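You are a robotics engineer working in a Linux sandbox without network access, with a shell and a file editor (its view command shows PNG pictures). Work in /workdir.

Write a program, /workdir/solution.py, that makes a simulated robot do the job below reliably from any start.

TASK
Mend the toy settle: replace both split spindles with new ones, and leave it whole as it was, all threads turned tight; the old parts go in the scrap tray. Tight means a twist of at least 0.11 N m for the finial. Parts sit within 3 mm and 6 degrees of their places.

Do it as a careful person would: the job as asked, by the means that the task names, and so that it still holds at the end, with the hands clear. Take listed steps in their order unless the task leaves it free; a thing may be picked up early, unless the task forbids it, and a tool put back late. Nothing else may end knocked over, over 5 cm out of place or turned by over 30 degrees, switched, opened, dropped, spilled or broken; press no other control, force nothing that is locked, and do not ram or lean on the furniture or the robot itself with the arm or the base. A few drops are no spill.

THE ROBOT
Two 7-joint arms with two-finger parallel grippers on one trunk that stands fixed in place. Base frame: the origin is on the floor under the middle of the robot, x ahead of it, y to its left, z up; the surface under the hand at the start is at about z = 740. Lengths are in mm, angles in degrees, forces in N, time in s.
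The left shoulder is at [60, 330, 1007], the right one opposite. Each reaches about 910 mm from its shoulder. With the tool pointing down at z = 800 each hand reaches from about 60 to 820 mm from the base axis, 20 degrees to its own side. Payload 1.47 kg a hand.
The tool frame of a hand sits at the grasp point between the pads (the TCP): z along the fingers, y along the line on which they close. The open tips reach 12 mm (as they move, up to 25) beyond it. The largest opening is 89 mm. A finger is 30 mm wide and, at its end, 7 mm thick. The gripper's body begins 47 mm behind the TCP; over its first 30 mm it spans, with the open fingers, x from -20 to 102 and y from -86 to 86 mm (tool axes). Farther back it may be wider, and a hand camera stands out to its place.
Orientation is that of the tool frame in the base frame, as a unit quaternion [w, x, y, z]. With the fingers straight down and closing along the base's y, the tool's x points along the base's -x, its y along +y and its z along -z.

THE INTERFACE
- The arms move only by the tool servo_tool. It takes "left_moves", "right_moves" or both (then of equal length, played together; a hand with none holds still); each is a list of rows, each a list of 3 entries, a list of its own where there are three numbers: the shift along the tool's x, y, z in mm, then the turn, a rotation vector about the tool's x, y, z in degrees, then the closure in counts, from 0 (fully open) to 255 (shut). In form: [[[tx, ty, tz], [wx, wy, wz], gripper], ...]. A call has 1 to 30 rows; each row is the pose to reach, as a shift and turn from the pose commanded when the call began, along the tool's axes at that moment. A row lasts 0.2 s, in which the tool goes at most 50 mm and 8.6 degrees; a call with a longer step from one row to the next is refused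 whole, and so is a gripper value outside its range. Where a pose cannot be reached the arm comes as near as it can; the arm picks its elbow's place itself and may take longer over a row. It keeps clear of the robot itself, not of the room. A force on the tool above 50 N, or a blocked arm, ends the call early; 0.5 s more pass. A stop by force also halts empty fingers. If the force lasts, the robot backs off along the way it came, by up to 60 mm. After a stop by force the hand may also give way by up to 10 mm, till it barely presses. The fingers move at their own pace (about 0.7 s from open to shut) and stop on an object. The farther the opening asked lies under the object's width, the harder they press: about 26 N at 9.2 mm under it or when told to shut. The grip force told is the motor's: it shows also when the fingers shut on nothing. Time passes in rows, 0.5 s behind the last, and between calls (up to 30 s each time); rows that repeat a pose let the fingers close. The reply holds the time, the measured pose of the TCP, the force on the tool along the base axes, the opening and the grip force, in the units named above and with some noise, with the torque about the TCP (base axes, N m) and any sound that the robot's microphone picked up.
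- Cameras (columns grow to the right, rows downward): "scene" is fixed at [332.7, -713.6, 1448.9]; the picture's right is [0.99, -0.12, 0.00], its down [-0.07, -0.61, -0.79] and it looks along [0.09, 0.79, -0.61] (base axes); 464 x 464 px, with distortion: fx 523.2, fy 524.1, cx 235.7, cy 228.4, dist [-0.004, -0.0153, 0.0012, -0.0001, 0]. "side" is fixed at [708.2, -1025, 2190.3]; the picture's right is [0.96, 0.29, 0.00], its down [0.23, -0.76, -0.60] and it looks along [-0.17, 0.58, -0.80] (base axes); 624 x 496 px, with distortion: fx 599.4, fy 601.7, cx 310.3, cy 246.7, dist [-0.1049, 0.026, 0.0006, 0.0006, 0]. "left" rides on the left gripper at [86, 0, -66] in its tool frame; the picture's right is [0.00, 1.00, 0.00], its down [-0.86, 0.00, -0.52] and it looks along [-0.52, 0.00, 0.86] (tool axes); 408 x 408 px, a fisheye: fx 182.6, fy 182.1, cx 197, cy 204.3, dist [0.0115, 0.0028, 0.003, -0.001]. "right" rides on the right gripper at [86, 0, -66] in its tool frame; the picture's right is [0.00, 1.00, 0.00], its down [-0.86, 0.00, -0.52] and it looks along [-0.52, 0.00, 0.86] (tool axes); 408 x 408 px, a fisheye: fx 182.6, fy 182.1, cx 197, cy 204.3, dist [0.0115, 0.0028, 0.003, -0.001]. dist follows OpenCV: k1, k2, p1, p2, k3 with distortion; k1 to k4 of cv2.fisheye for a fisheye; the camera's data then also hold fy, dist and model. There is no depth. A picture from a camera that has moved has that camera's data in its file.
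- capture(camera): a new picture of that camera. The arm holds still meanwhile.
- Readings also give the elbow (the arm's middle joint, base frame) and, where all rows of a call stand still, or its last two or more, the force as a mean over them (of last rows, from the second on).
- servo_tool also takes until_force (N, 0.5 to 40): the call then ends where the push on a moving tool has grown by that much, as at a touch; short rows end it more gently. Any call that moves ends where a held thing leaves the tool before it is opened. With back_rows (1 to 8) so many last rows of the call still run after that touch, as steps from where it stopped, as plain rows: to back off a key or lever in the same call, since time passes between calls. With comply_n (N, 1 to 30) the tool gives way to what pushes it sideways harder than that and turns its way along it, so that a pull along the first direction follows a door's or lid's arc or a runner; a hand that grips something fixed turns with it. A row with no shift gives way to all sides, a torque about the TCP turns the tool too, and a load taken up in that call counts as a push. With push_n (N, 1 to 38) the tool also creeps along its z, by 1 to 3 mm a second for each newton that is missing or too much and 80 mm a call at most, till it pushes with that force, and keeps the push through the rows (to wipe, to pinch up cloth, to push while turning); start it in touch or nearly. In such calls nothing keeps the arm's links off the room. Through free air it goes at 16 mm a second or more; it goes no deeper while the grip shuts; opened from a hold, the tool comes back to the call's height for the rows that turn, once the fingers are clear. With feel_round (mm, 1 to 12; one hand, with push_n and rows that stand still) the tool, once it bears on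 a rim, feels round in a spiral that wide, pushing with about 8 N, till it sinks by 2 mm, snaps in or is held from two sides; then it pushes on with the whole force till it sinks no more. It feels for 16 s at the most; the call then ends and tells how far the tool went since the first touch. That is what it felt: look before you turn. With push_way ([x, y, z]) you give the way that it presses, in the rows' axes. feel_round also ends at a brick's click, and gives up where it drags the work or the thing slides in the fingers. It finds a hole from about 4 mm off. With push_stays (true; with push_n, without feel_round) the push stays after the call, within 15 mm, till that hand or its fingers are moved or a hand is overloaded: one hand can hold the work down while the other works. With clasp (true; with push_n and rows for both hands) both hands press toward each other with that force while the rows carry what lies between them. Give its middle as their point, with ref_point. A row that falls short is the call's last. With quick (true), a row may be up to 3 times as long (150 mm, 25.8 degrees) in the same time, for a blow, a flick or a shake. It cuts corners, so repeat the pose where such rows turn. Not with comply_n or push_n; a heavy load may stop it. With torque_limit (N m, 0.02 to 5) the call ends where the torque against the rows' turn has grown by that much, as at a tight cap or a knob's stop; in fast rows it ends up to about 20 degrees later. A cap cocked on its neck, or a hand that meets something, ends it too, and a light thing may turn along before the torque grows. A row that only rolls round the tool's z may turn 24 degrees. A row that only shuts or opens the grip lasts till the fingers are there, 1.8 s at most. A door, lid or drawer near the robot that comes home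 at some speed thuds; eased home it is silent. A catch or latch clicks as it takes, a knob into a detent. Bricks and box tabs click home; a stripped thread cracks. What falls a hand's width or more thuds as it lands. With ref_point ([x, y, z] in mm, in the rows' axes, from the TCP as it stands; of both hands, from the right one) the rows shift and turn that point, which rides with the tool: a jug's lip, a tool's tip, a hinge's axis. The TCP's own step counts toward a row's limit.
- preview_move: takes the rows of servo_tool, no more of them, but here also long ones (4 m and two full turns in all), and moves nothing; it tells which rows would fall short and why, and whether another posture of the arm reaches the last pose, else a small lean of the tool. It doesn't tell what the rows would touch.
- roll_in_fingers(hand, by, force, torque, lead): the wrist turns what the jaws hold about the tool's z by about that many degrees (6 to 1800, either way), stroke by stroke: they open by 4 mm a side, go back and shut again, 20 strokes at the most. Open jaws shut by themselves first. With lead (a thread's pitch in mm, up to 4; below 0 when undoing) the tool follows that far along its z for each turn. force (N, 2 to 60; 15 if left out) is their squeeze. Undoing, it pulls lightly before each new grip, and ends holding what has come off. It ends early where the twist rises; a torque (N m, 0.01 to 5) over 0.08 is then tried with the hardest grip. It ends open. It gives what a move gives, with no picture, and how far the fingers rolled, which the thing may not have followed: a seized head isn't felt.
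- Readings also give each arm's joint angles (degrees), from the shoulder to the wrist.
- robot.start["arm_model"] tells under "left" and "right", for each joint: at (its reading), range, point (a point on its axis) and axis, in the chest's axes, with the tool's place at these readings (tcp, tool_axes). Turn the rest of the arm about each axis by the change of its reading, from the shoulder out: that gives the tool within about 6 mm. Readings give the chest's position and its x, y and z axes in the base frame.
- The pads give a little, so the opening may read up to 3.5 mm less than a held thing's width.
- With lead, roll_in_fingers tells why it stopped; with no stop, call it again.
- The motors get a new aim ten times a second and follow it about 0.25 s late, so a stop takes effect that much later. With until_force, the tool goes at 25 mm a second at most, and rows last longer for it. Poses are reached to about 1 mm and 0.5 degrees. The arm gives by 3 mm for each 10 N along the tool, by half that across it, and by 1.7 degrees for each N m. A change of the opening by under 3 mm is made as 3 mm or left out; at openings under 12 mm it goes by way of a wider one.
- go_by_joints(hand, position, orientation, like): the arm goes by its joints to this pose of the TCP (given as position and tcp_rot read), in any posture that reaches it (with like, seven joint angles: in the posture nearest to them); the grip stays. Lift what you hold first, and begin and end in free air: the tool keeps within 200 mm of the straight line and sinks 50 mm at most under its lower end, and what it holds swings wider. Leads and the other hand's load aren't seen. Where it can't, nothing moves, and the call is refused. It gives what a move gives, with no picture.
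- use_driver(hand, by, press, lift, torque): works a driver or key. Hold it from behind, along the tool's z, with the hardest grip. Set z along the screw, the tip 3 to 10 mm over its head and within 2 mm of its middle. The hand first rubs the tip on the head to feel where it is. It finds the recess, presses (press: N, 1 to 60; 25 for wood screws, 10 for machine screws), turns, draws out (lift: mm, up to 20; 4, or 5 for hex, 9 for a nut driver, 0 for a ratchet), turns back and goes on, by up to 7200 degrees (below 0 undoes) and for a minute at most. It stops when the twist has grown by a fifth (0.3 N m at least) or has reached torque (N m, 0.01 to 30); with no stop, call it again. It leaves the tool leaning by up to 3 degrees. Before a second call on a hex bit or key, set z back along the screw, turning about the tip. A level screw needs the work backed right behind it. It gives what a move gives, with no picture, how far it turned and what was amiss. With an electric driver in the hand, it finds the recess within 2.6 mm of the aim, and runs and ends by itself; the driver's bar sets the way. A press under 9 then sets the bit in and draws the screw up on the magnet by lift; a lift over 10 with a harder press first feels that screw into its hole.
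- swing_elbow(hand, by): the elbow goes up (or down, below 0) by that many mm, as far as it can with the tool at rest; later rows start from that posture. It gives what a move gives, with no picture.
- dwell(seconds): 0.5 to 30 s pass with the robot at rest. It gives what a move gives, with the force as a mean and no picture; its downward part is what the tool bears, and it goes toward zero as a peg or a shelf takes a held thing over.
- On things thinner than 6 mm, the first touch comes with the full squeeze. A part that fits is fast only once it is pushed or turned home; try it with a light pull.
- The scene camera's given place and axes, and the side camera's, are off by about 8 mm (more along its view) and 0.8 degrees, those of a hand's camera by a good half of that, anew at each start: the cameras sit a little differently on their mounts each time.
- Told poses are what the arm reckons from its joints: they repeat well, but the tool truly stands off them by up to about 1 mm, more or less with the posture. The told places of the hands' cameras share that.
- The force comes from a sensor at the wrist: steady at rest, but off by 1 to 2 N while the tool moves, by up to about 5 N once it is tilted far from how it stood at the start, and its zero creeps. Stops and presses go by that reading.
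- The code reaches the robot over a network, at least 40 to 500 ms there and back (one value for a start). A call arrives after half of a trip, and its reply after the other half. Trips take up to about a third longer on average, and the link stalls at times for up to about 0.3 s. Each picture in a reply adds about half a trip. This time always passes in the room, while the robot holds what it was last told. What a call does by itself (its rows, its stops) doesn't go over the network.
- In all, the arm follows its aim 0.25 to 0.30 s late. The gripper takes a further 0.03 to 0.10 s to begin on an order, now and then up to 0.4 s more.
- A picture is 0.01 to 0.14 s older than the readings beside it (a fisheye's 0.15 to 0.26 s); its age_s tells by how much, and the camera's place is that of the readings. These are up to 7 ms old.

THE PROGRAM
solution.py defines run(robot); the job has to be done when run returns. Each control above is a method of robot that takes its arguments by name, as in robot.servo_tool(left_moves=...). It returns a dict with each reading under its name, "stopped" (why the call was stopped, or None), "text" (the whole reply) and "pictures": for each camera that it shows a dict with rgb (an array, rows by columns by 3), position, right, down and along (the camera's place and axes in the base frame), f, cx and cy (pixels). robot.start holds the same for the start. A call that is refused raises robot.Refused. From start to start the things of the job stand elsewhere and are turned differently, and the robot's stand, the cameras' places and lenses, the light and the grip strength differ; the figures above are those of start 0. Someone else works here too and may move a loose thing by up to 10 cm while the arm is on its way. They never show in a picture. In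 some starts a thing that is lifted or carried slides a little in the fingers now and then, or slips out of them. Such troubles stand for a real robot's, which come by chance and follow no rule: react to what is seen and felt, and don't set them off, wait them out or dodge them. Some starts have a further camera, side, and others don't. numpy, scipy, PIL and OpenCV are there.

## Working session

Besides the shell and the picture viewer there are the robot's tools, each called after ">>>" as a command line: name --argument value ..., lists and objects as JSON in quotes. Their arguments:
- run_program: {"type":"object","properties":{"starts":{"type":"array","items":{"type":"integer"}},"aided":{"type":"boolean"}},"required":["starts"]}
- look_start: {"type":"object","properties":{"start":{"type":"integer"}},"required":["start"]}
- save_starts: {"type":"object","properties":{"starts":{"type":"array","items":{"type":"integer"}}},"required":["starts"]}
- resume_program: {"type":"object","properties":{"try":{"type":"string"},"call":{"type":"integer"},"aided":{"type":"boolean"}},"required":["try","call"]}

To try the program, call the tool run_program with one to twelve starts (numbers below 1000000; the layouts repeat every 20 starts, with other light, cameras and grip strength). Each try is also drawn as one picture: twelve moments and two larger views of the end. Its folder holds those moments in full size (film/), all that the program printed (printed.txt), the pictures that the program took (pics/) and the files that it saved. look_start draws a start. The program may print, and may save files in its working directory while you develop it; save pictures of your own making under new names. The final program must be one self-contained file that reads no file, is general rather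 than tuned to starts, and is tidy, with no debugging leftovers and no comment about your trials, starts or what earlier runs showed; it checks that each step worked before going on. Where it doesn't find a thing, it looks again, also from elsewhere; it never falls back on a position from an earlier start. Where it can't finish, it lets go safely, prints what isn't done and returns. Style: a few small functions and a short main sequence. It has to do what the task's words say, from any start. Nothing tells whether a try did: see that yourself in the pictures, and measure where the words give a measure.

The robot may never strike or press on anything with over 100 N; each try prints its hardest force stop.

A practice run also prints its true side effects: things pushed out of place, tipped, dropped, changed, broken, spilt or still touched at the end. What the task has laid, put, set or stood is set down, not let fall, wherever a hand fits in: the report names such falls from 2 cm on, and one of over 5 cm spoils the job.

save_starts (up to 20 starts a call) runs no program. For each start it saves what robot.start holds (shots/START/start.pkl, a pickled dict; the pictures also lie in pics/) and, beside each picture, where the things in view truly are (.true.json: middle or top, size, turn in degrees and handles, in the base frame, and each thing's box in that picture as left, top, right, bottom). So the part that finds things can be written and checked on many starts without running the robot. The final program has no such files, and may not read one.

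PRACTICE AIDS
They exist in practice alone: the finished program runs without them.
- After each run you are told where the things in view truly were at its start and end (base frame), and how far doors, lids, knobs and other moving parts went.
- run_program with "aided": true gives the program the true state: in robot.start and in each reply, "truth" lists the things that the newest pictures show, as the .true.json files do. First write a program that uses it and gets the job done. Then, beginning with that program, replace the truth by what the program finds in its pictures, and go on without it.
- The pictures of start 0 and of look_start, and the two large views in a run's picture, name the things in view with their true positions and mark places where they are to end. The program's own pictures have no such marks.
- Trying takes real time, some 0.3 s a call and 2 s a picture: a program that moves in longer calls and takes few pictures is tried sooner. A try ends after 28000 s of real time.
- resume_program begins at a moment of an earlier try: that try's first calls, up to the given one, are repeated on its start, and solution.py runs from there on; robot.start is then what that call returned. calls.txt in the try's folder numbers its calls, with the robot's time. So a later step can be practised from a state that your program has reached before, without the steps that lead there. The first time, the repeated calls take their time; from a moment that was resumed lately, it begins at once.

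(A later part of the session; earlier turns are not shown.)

View /workdir/v/a.png

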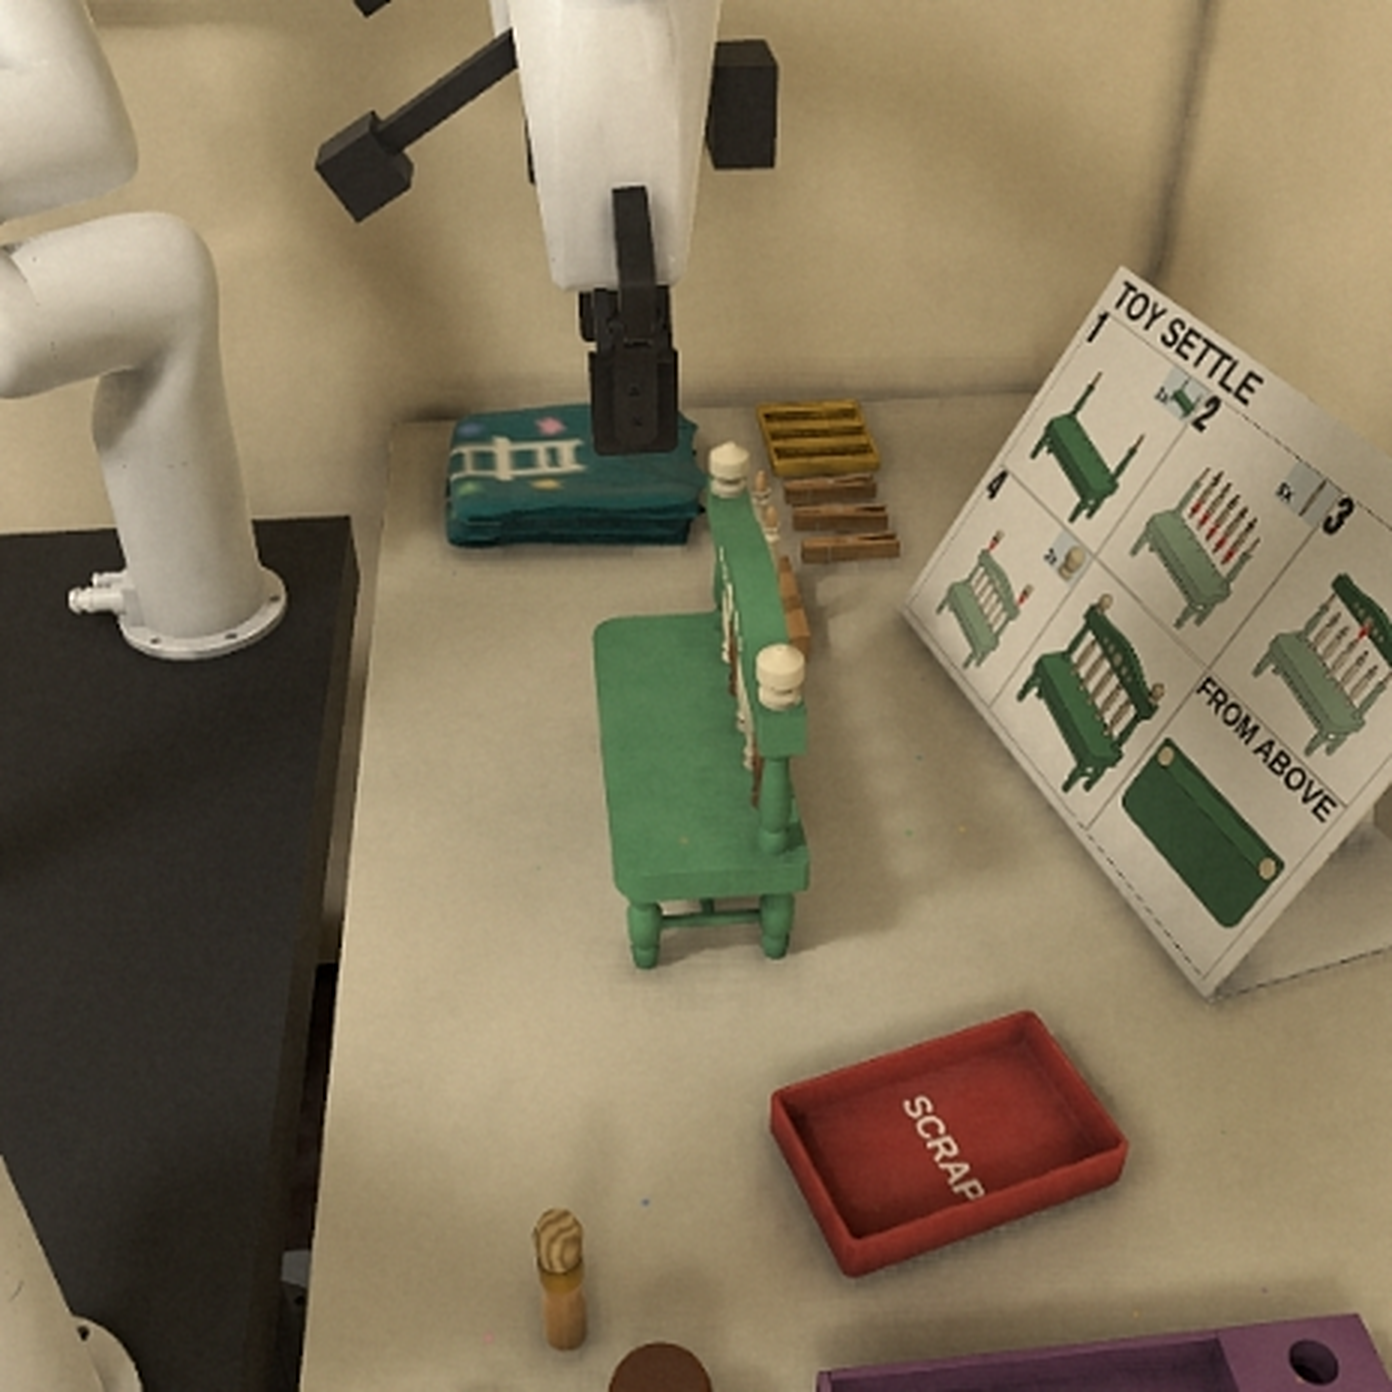

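View /workdir/v/b.png

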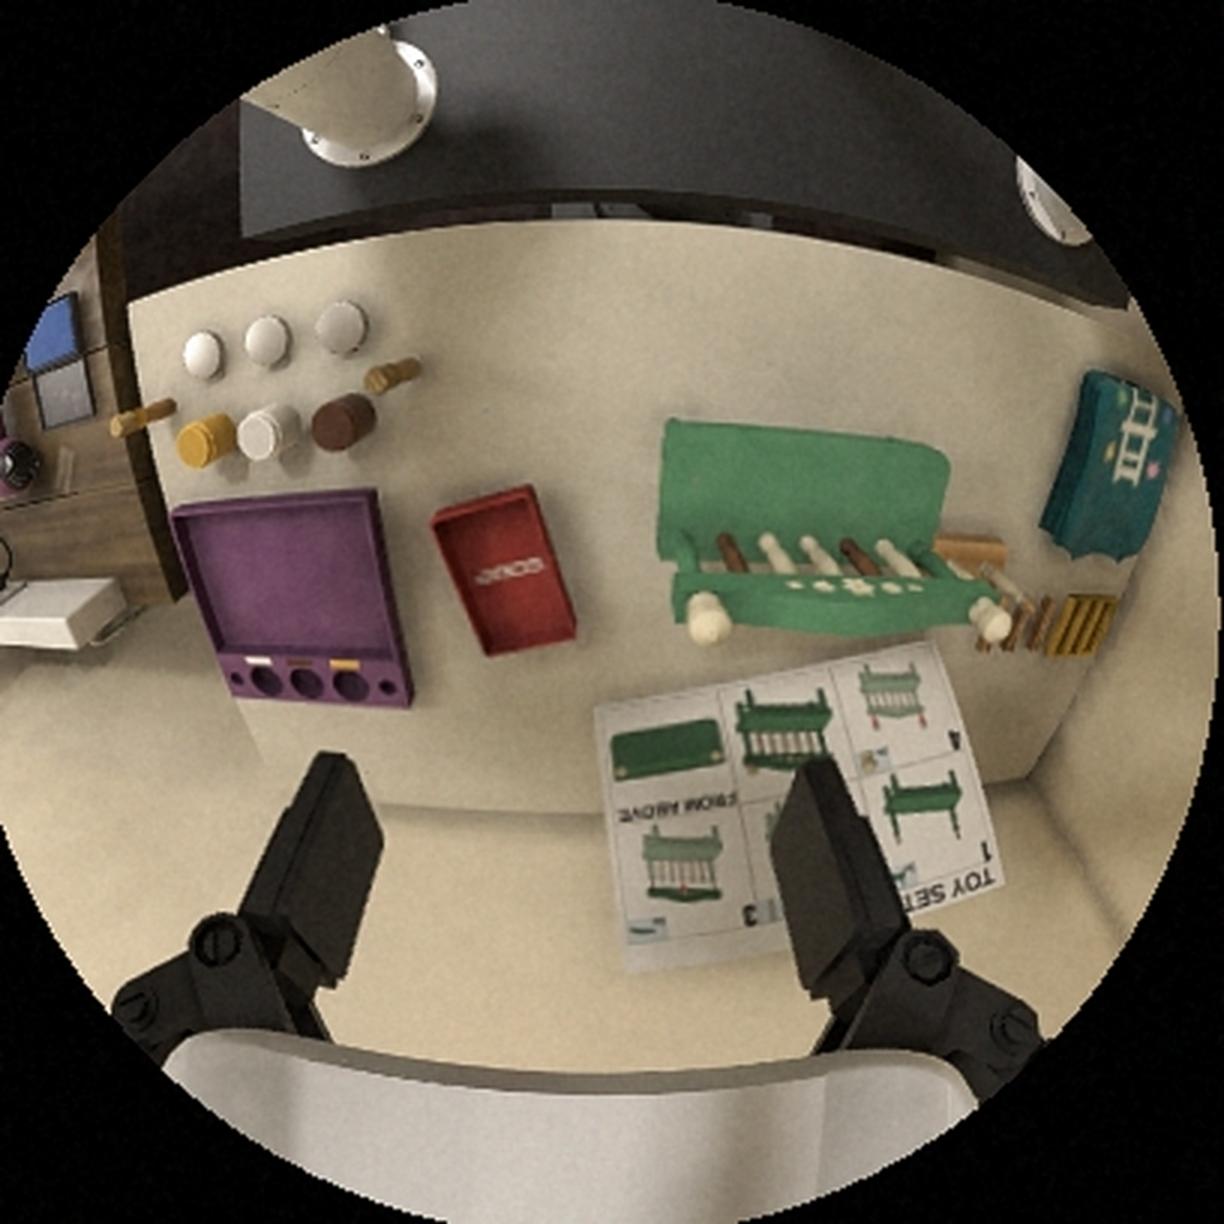

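View /workdir/v/c.png

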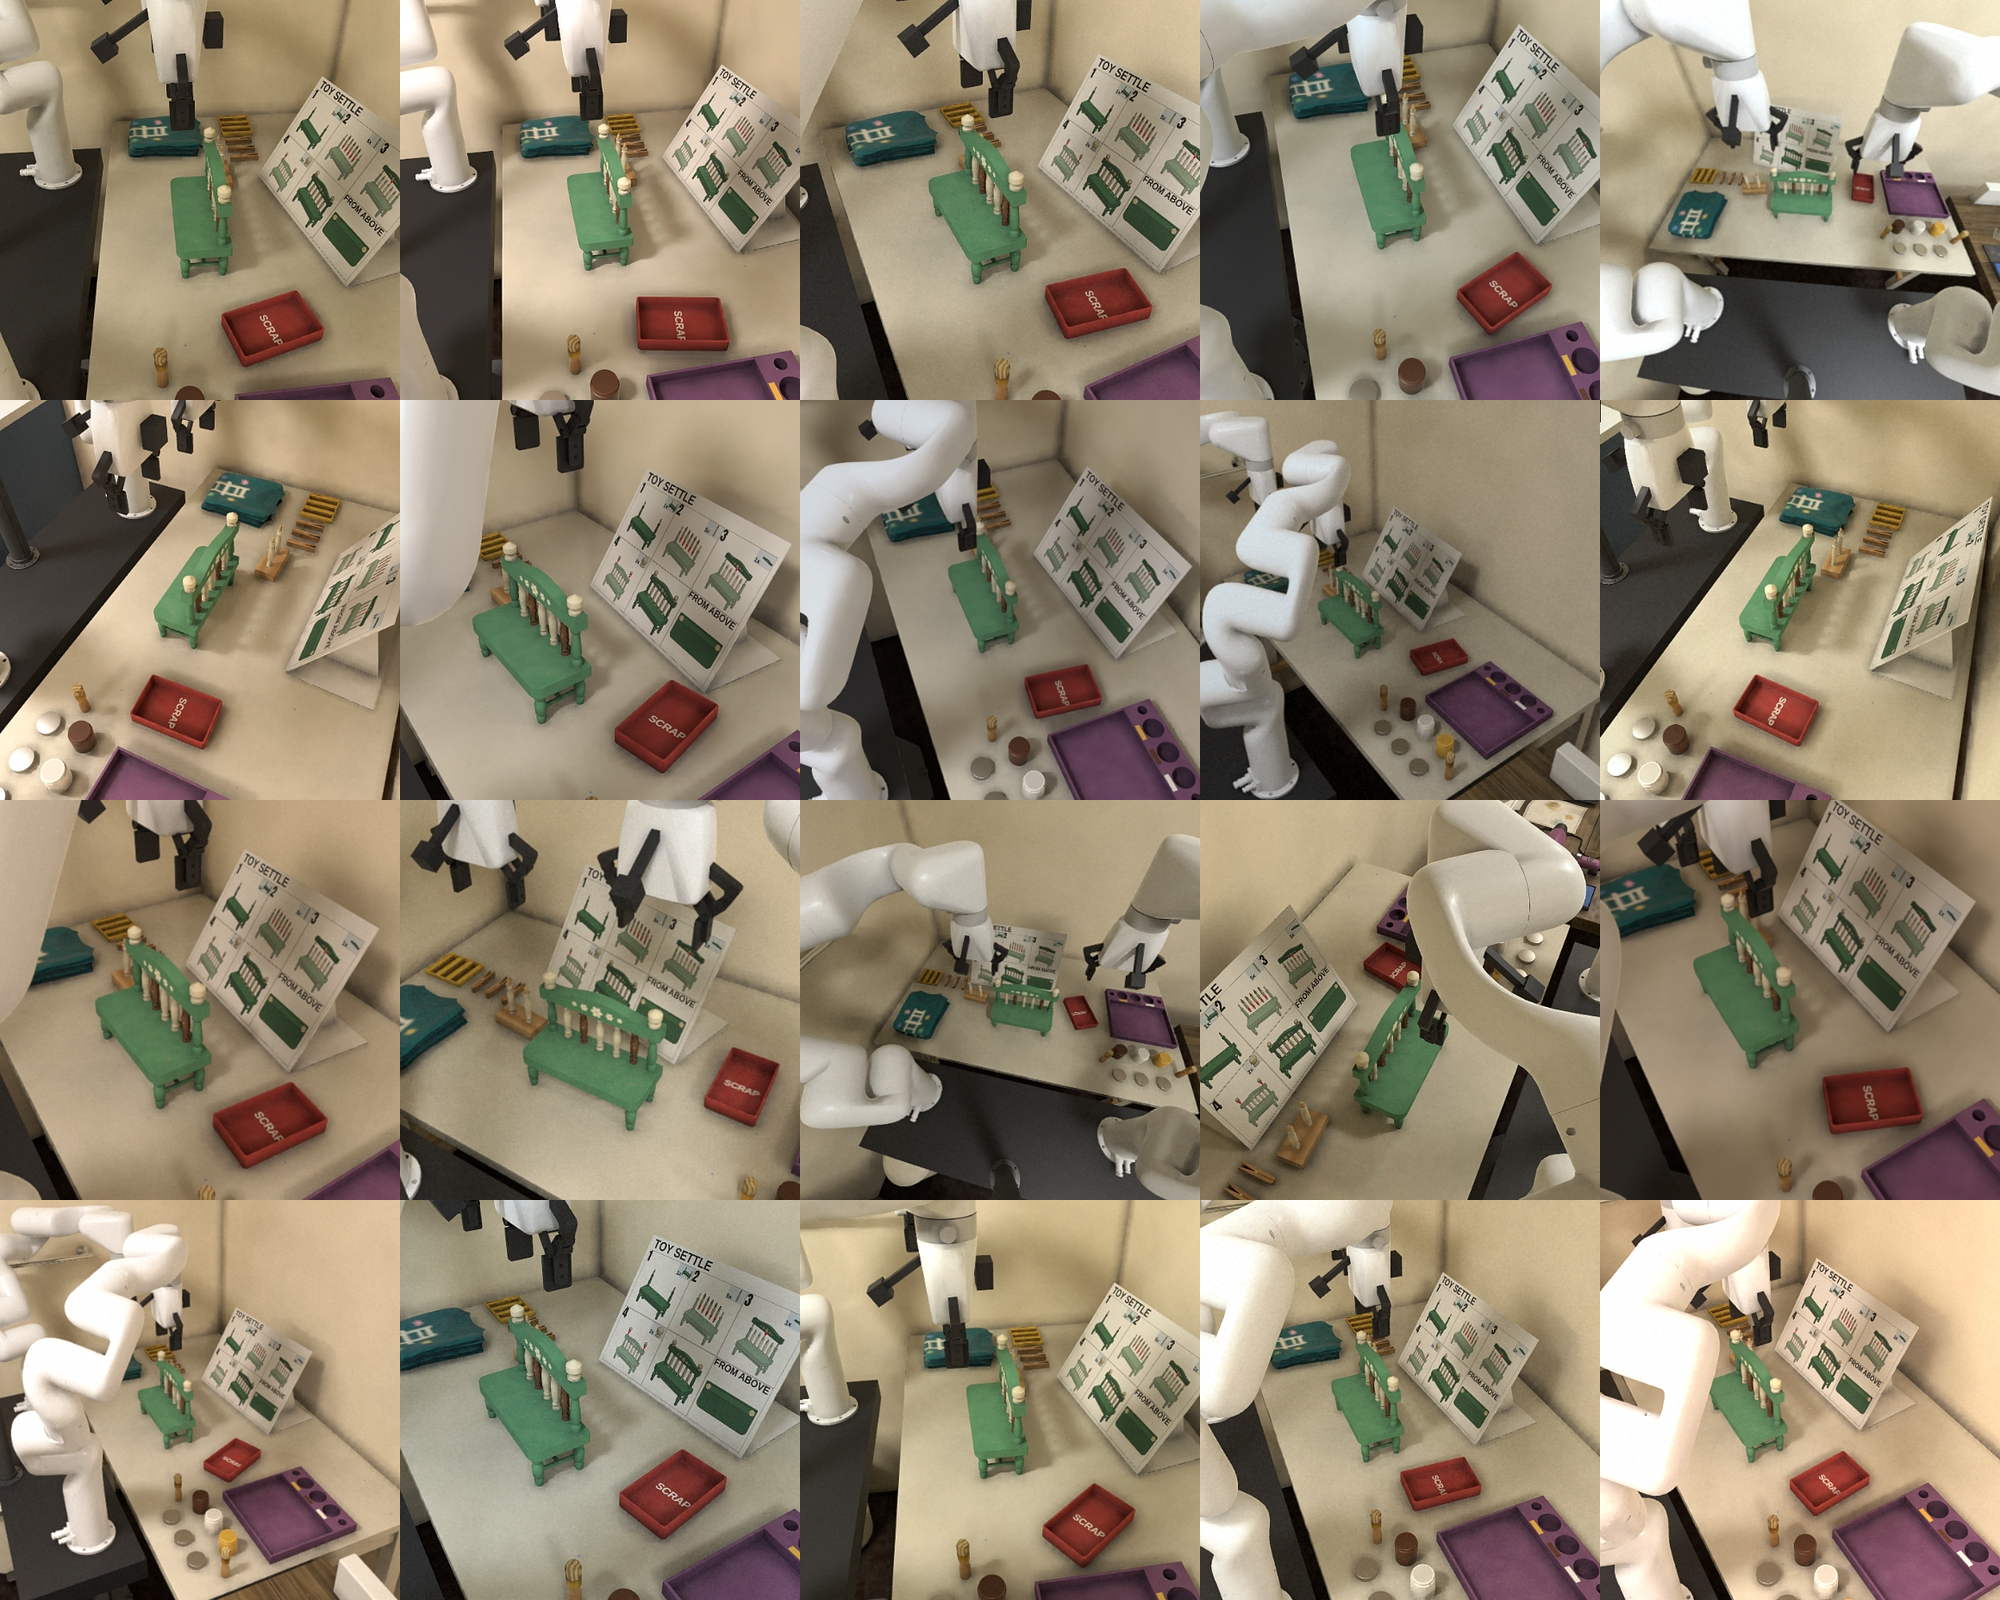

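```bash
cd /workdir; python3 -c "
import json,glob,pickle
for s in range(20):
    T={}
    for f in sorted(glob.glob(f'shots/{s}/pics/*.true.json')):
        for t in json.load(open(f))['things']:
            k=(t['name'],tuple(t.get('centre',t.get('top'))))
            T[k]=t
    g=lambda n:[(k[1][:2],T[k]['yaw']) for k in sorted(T) if k[0]==n]
    st=pickle.load(open(f'shots/{s}/start.pkl','rb'))
    print(s,g('toy settle seat'),[k[1][1] for k in sorted(T) if k[0]=='split spindle'],[(k[1][:2],T[k]['yaw']) for k in sorted(T) if k[0]=='cream spindle' and k[1][2]<820],g('scrap'),st['left_position'],st['right_position'],len(st['pictures']),st['pictures']['left']['f'],st['pictures']['left']['rgb'].shape)
"
python3 -c "
from PIL import Image
for c in ['left','right']:
    W=Image.new('RGB',(5*408,4*408))
    for s in range(20):
        W.paste(Image.open(f'shots/{s}/pics/000_{c}.png'),((s%5)*408,(s//5)*408))
    W.save(f'v/{c}.png')
"
```

```text
0 [((410.0, 40.0), -90.0)] [-32.0, 76.0] [((490.0, 245.0), -90.0), ((490.0, 295.0), -90.0)] [((517.0, -221.0), -75.0)] [348.5, 180.2, 1153.1] [365.4, -140.6, 1164.5] 4 182.6 (408, 408, 3)
1 [((410.0, 40.0), -90.0)] [-32.0, 76.0] [((511.0, 286.0), -84.0), ((516.0, 236.0), -84.0)] [((517.0, -249.0), -101.0)] [346.1, 183.4, 1175.0] [370.8, -126.3, 1159.7] 4 182.6 (408, 408, 3)
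2 [((410.0, 40.0), -90.0)] [-32.0, 76.0] [((511.0, 289.0), -88.0), ((513.0, 239.0), -88.0)] [((540.0, -211.0), -98.0)] [342.8, 189.1, 1207.4] [378.5, -100.2, 1133.7] 4 182.6 (408, 408, 3)
3 [((410.0, 40.0), -90.0)] [-32.0, 76.0] [((523.0, 281.0), -84.0), ((528.0, 232.0), -84.0)] [((575.0, -246.0), -70.0)] [364.3, 145.0, 1122.9] [368.1, -132.6, 1164.0] 4 182.6 (408, 408, 3)
4 [((460.0, 40.0), -90.0)] [-32.0, 76.0] [((560.0, 299.0), -81.0), ((568.0, 250.0), -81.0)] [((614.0, -244.0), -97.0)] [362.0, 148.9, 1181.9] [361.7, -151.7, 1124.5] 4 182.6 (408, 408, 3)
5 [((410.0, 40.0), -90.0)] [-32.0, 76.0] [((525.0, 230.0), -93.0), ((528.0, 280.0), -93.0)] [((491.0, -232.0), -88.0)] [367.2, 136.3, 1138.6] [377.1, -103.8, 1169.8] 4 182.6 (408, 408, 3)
6 [((410.0, 90.0), -90.0)] [18.0, 126.0] [((497.0, 344.0), -88.0), ((498.0, 294.0), -88.0)] [((532.0, -157.0), -77.0)] [327.3, 215.1, 1212.7] [386.0, -64.5, 1216.6] 4 182.6 (408, 408, 3)
7 [((460.0, 40.0), -90.0)] [-32.0, 76.0] [((540.0, 245.0), -90.0), ((540.0, 295.0), -90.0)] [((558.0, -253.0), -97.0)] [365.1, 141.2, 1191.5] [372.5, -121.5, 1210.8] 4 182.6 (408, 408, 3)
8 [((510.0, 40.0), -90.0)] [-32.0, 76.0] [((590.0, 245.0), -90.0), ((590.0, 295.0), -90.0)] [((674.0, -229.0), -103.0)] [342.1, 190.6, 1170.7] [364.6, -143.5, 1193.6] 4 182.6 (408, 408, 3)
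9 [((410.0, 40.0), -90.0)] [-32.0, 76.0] [((490.0, 245.0), -90.0), ((490.0, 295.0), -90.0)] [((515.0, -221.0), -94.0)] [338.1, 198.3, 1154.9] [353.6, -169.1, 1181.8] 4 182.6 (408, 408, 3)
10 [((410.0, 40.0), -90.0)] [-32.0, 76.0] [((490.0, 245.0), -90.0), ((490.0, 295.0), -90.0)] [((498.0, -206.0), -94.0)] [337.6, 198.4, 1215.7] [377.0, -106.1, 1182.3] 4 182.6 (408, 408, 3)
11 [((410.0, 140.0), -90.0)] [68.0, 176.0] [((497.0, 351.0), -96.0), ((502.0, 401.0), -96.0)] [((565.0, -113.0), -89.0)] [310.1, 239.4, 1192.6] [319.7, -20.5, 1208.5] 4 182.6 (408, 408, 3)
12 [((410.0, 40.0), -90.0)] [-32.0, 76.0] [((505.0, 247.0), -95.0), ((509.0, 296.0), -95.0)] [((519.0, -217.0), -68.0)] [348.7, 178.4, 1114.4] [355.4, -165.0, 1147.1] 4 182.6 (408, 408, 3)
13 [((410.0, 140.0), -90.0)] [68.0, 176.0] [((530.0, 383.0), -85.0), ((535.0, 334.0), -85.0)] [((563.0, -140.0), -101.0)] [303.2, 247.9, 1184.0] [386.3, -64.5, 1129.9] 4 182.6 (408, 408, 3)
14 [((410.0, 40.0), -90.0)] [-32.0, 76.0] [((523.0, 272.0), -86.0), ((526.0, 222.0), -86.0)] [((516.0, -246.0), -113.0)] [369.9, 128.4, 1114.7] [377.1, -104.8, 1184.3] 4 182.6 (408, 408, 3)
15 [((410.0, 40.0), -90.0)] [-32.0, 76.0] [((527.0, 268.0), -84.0), ((532.0, 218.0), -84.0)] [((523.0, -222.0), -65.0)] [350.7, 173.8, 1125.3] [354.5, -166.7, 1165.7] 4 182.6 (408, 408, 3)
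16 [((410.0, 40.0), -90.0)] [-32.0, 76.0] [((523.0, 243.0), -89.0), ((523.0, 293.0), -89.0)] [((549.0, -211.0), -78.0)] [398.2, 236.0, 1112.4] [361.6, -150.2, 1168.7] 4 182.6 (408, 408, 3)
17 [((460.0, 140.0), -90.0)] [68.0, 176.0] [((540.0, 345.0), -90.0), ((540.0, 395.0), -90.0)] [((606.0, -134.0), -55.0)] [326.3, 215.5, 1202.2] [380.5, -93.5, 1136.6] 4 182.6 (408, 408, 3)
18 [((410.0, 90.0), -90.0)] [18.0, 126.0] [((512.0, 296.0), -91.0), ((513.0, 346.0), -91.0)] [((498.0, -167.0), -94.0)] [437.5, 277.9, 1117.8] [382.4, -84.2, 1158.5] 4 182.6 (408, 408, 3)
19 [((410.0, 40.0), -90.0)] [-32.0, 76.0] [((515.0, 293.0), -83.0), ((522.0, 243.0), -83.0)] [((495.0, -228.0), -84.0)] [359.5, 156.2, 1148.7] [359.4, -155.0, 1187.5] 4 182.6 (408, 408, 3)
```

View /workdir/v/left.png

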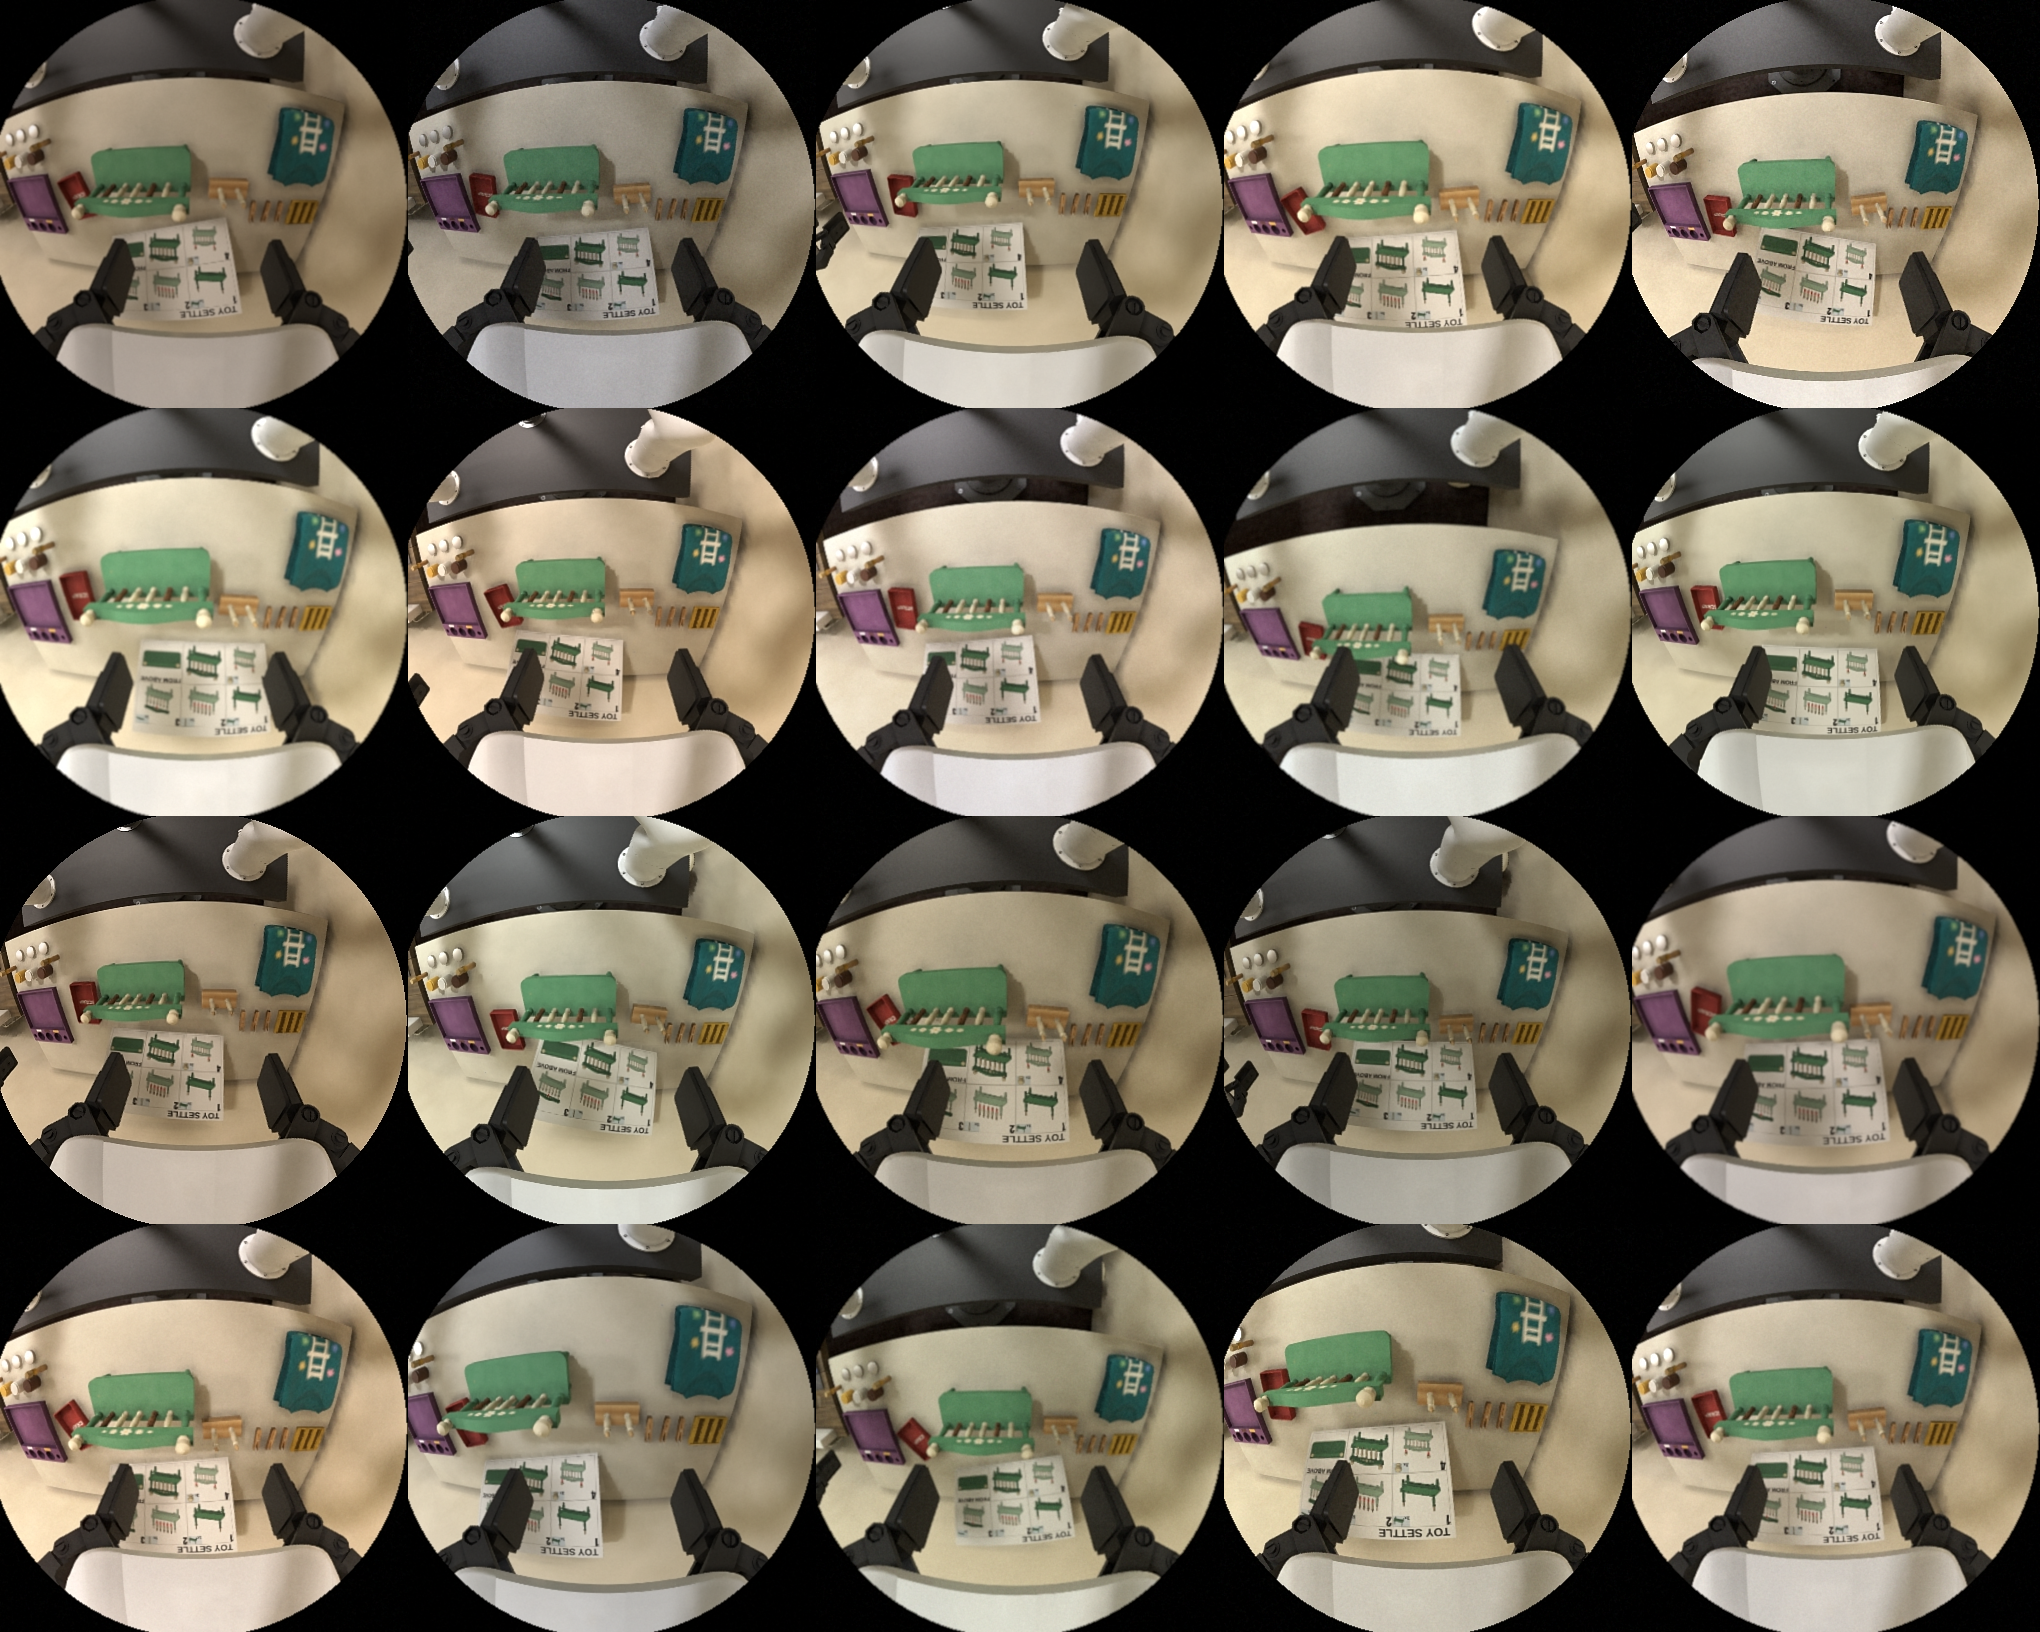

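```bash
cd /workdir; mkdir -p dev; cat > dev/lib0.py <<'EOF'
import numpy as np, cv2, pickle, time
from scipy.spatial.transform import Rotation as Rot

DOWN = np.array([[-1.,0,0],[0,1,0],[0,0,-1]])
def rot(axis, deg):
    a=np.array(axis,float); return Rot.from_rotvec(a/np.linalg.norm(a)*np.radians(deg)).as_matrix()
def ori(yaw=0,pitch=0):
    """yaw about base z; pitch>0 leans the fingers away from the camera side (forward at yaw 0)"""
    return rot([0,0,1],yaw)@rot([0,1,0],-pitch)@DOWN
class Rig:
    def __init__(s,robot):
        s.r=robot; s.last=robot.start; s.grip={'left':0,'right':0}; s.n=0; s.log=[]
    def pose(s,h):
        q=s.last[h+'_tcp_rot']
        return np.array(s.last[h+'_position'],float),Rot.from_quat([q[1],q[2],q[3],q[0]]).as_matrix()
    def call(s,name,**k):
        rep=getattr(s.r,name)(**k)
        if 'left_position' in rep: s.last=rep
        return rep
    def show(s,h,tag=''):
        l=s.last
        print(tag,'t',l['t'],h,l[h+'_position'],l[h+'_tcp_rot'],'F',l[h+'_ft_force'],'T',l[h+'_ft_torque'],'w',l[h+'_gripper_width'],l[h+'_finger_force'],'stop',l['stopped'],'pics',list(l.get('pictures',{})))
    def rows(s,h,p,R,step=30,turn=7,hold=0):
        p0,R0=s.pose(h)
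        if R is None: R=R0
        d=R0.T@(np.array(p,float)-p0); w=np.degrees(Rot.from_matrix(R0.T@R).as_rotvec())
        n=max(1,int(np.ceil(max(np.linalg.norm(d)/step,np.linalg.norm(w)/turn))))
        return [[list(map(float,d*min(i,n)/n)),list(map(float,w*min(i,n)/n)),s.grip[h]] for i in range(1,n+1+hold)]
    def move(s,h,p,R=None,step=30,turn=7,hold=0,**k):
        while True:
            rows=s.rows(h,p,R,step,turn,hold)
            rep=s.call('servo_tool',**{h+'_moves':rows[:30]},**k)
            if len(rows)<=30 or rep['stopped']: return rep
    def jaw(s,h,c,n=4):
        s.grip[h]=int(c)
        return s.call('servo_tool',**{h+'_moves':[[[0,0,0],[0,0,0],s.grip[h]]]*n})
    def snap(s,cam,tag):
        rep=s.r.capture(camera=cam)
        pic=rep['pictures'][cam]
        pickle.dump({'pic':pic,'truth':rep.get('truth'),'read':{k:v for k,v in s.last.items() if k!='pictures'}},open(f'snap_{s.n:02d}_{tag}.pkl','wb'))
        s.n+=1
        return pic,rep
EOF
cat > dev/e1.py <<'EOF'
def run(robot):
    g=Rig(robot)
    print(robot.start.get('truth'))
    g.move('right',[330,-300,1150],ori()); g.show('right')
    print(g.last['text'])
    g.move('left',[440,40,1060],ori()); g.show('left')
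    pic,rep=g.snap('left','top'); print(rep['text']); print(rep.keys())
    g.move('left',[446,148,1000],ori()); g.show('left'); g.snap('left','fin')
    g.move('left',[370,100,930],ori(0,30)); g.show('left'); g.snap('left','front')
    g.move('left',[370,40,900],ori(0,45)); g.show('left'); g.snap('left','front2')
    g.move('left',[390,140,930],ori(0,45)); g.show('left'); g.snap('left','front3')
    g.move('left',[440,270,900],ori(0,20)); g.show('left'); g.snap('left','block')
    g.move('left',[450,270,840],ori(0,45)); g.show('left'); g.snap('left','block2')
    g.move('left',[420,270,1050],ori(0,0)); g.show('left'); g.snap('left','block3')
    g.move('left',[600,100,1050],ori(0,30)); g.show('left'); g.snap('left','card')
    g.move('left',[420,270,1150],ori(0,0)); g.show('left')
EOF
cat dev/lib0.py dev/e1.py > solution.py
```

```text
(no output)
```

>>> run_program --starts '[0]' --aided true

```text
start 0: the program ran to its end; ended at 24 s after 20 calls; force stops 0; side effects: none; picture: runs/002_start0/film.png
truly, at the start (base frame, mm): toy settle seat middle [410.0, 40.0, 841.0], turned -90.0 degrees; cream spindle middle [446.0, 112.0, 867.0], turned -90.0 degrees; cream spindle middle [490.0, 295.0, 805.0], turned -90.0 degrees; cream spindle middle [446.0, 40.0, 867.0], turned -90.0 degrees; cream spindle middle [446.0, 4.0, 867.0], turned -90.0 degrees; cream spindle middle [490.0, 245.0, 805.0], turned -90.0 degrees; crest rail middle [446.0, 40.0, 928.0], turned -90.0 degrees; finial middle [446.0, 148.0, 950.0], turned -90.0 degrees; finial middle [446.0, -68.0, 950.0], turned -90.0 degrees; split spindle middle [446.0, 76.0, 867.0], turned -90.0 degrees; split spindle middle [446.0, -32.0, 867.0], turned -90.0 degrees; scrap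 top [517.0, -221.0, 745.0], turned -75.0 degrees; stubby wax brush middle [315.0, -300.0, 783.0], turned -90.0 degrees; spindle block middle [490.0, 270.0, 753.0], turned -90.0 degrees; scrap tray middle [517.0, -221.0, 755.0], turned -75.0 degrees
truly, at the end (base frame, mm): toy settle seat middle [410.0, 41.0, 841.0], turned -91.0 degrees; cream spindle middle [447.0, 112.0, 867.0], turned -91.0 degrees; cream spindle middle [490.0, 295.0, 805.0], turned -90.0 degrees; cream spindle middle [446.0, 40.0, 867.0], turned -91.0 degrees; cream spindle middle [446.0, 4.0, 867.0], turned -91.0 degrees; cream spindle middle [490.0, 245.0, 805.0], turned -90.0 degrees; crest rail middle [446.0, 40.0, 928.0], turned -91.0 degrees; finial middle [447.0, 148.0, 950.0], turned -91.0 degrees; finial middle [445.0, -68.0, 950.0], turned -91.0 degrees; split spindle middle [446.0, 76.0, 867.0], turned -91.0 degrees; split spindle middle [445.0, -32.0, 867.0], turned -91.0 degrees; scrap top [517.0, -221.0, 745.0], turned -75.0 degrees; stubby wax brush middle [315.0, -300.0, 783.0], turned -90.0 degrees; brown wax pot middle [355.0, -360.0, 766.0], turned -90.0 degrees; spindle block middle [490.0, 270.0, 753.0], turned -90.0 degrees; wax pot lid middle [270.0, -360.0, 746.0], turned -90.0 degrees
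], 'yaw': -90.0, 'tilt': 0, 'foot_top_z': [740.0, 766.0]}, {'name': 'scrap tray', 'centre': [517.0, -221.0, 755.0], 'size': [100.0, 160.0, 30.0], 'yaw': -75.0, 'tilt': 0, 'foot_top_z': [740.0, 770.0]}]
 t 1.9 right [330.1, -299.9, 1149.7] [0.001, 0.0, 1.0, 0.0] F [0.5, -0.3, 0.3] T [0.02, 0.08, 0.0] w 88.9 0.1 stop None pics []
t: 1.9
left_position: [348.5, 180.3, 1153.1]
left_tcp_rot: [0.0, 0.0, 1.0, 0.001]
left_ft_force: [0.1, 0.1, -0.1]
left_ft_torque: [-0.02, 0.01, 0.0]
left_gripper_width: 88.9
left_finger_force: 0.0
left_joint angles: [54.9, -28.8, -18.5, 111.4, -9.0, 96.1, -142.4]
left_elbow: [17.9, 420.2, 1288.2]
right_position: [330.1, -299.9, 1149.7]
right_tcp_rot: [0.001, 0.0, 1.0, 0.0]
right_ft_force: [0.5, -0.3, 0.3]
right_ft_torque: [0.02, 0.08, 0.0]
right_gripper_width: 88.9
right_finger_force: 0.1
right_joint angles: [52.9, -43.8, -25.4, 118.0, -17.7, 102.3, -149.9]
right_elbow: [-24.0, -477.9, 1251.0]
right joints allow a turn about the tool's z of: [360.0, -90.0]
chest position: [-0.1, -0.0, 1007.0]
chest axes: [[1.0, -0.0001, 0.0], [0.0001, 1.0, -0.0001], [0.0, 0.0001, 1.0]]
 t 3.9 left [440.4, 39.6, 1060.9] [0.0, 0.0, 1.0, 0.001] F [0.0, 0.7, 0.3] T [-0.1, 0.0, -0.01] w 88.9 0.0 stop None pics []
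taken
dict_keys(['stopped', 'text', 'taken', 'truth', 'pictures'])
 t 5.8 left [445.0, 148.4, 998.6] [0.0, 0.001, 1.0, 0.001] F [-0.2, -0.3, 0.1] T [0.06, -0.03, -0.01] w 88.9 0.1 stop None pics []
 t 7.8 left [370.9, 99.3, 930.6] [0.26, -0.004, 0.966, -0.001] F [0.6, -0.1, -0.6] T [0.04, 0.0, -0.02] w 88.9 0.1 stop None pics []
 t 9.2 left [369.8, 39.5, 899.8] [0.381, 0.001, 0.925, 0.0] F [0.1, 0.3, -0.3] T [0.01, -0.05, -0.06] w 88.9 0.0 stop None pics []
 t 10.9 left [390.3, 140.6, 930.1] [0.385, 0.002, 0.923, -0.002] F [0.1, 0.1, -0.6] T [0.03, -0.1, -0.04] w 88.9 0.1 stop None pics []
 t 12.8 left [439.5, 269.7, 899.3] [0.172, 0.0, 0.985, 0.0] F [0.1, 0.1, -0.3] T [0.01, -0.02, -0.02] w 88.9 0.1 stop None pics []
 t 14.7 left [449.5, 270.6, 840.2] [0.382, -0.001, 0.924, 0.0] F [0.2, 0.1, -0.6] T [0.03, -0.09, -0.04] w 88.9 0.2 stop None pics []
 t 18.5 left [419.8, 269.4, 1049.9] [0.002, -0.001, 1.0, 0.001] F [-0.1, 0.2, 0.2] T [-0.02, -0.01, 0.0] w 88.9 0.1 stop None pics []
 t 21.2 left [600.7, 100.2, 1050.0] [0.256, 0.001, 0.967, 0.0] F [0.0, 0.4, -0.1] T [-0.01, -0.04, -0.04] w 88.9 0.1 stop None pics []
 t 23.8 left [419.0, 270.0, 1149.3] [0.005, 0.002, 1.0, -0.001] F [0.1, 0.0, 0.0] T [-0.01, 0.03, -0.01] w 88.9 0.0 stop None pics []
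```

```bash
cd /workdir; ls -R runs/002_start0 | head -60; cat runs/002_start0/calls.txt | cut -c1-200; cat > dev/mont.py <<'EOF'
import sys,pickle,glob,numpy as np
from PIL import Image, ImageDraw
def mont(files,out,cols=3,size=660,crop=None):
    rows=(len(files)+cols-1)//cols
    W=Image.new('RGB',(cols*size,rows*size))
    for i,f in enumerate(files):
        im=Image.fromarray(pickle.load(open(f,'rb'))['pic']['rgb']) if f.endswith('pkl') else Image.open(f).convert('RGB')
        if crop: im=im.crop(crop)
        im=im.resize((size,int(size*im.size[1]/im.size[0])),Image.LANCZOS)
        ImageDraw.Draw(im).text((4,4),f[-40:],fill=(255,255,0))
        W.paste(im,((i%cols)*size,(i//cols)*size))
    W.save(out)
if __name__=='__main__':
    cols=int(sys.argv[1]); size=int(sys.argv[2]); mont(sys.argv[3:],'v/m.png',cols,size)
EOF
python3 dev/mont.py 3 660 runs/002_start0/snap*.pkl
```

```text
runs/002_start0:
calls.txt
film
film.png
pics
printed.txt
snap_00_top.pkl
snap_01_fin.pkl
snap_02_front.pkl
snap_03_front2.pkl
snap_04_front3.pkl
snap_05_block.pkl
snap_06_block2.pkl
snap_07_block3.pkl
snap_08_card.pkl
solution.py

runs/002_start0/film:
00_0s.png
01_0s.png
02_6s.png
03_6s.png
04_11s.png
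05_11s.png
06_18s.png
07_18s.png
08_24s.png
09_24s.png
10_24s.png
11_24s.png

runs/002_start0/pics:
000_left.json
000_left.png
000_right.json
000_right.png
000_scene.json
000_scene.png
000_side.json
000_side.png
003_left.json
003_left.png
006_left.json
006_left.png
008_left.json
008_left.png
010_left.json
010_left.png
013_left.json
013_left.png
015_left.json
015_left.png
017_left.json
017_left.png
020_left.json
020_left.png
022_left.json
022_left.png
1 1.9 s servo_tool
2 3.9 s servo_tool
3 4.1 s capture
4 5.8 s servo_tool
5 6.0 s capture
6 7.8 s servo_tool
7 7.9 s capture
8 9.2 s servo_tool
9 9.4 s capture
10 10.9 s servo_tool
11 11.1 s capture
12 12.8 s servo_tool
13 13.0 s capture
14 14.7 s servo_tool
15 14.9 s capture
16 18.5 s servo_tool
17 18.6 s capture
18 21.2 s servo_tool
19 21.3 s capture
20 23.8 s servo_tool
```

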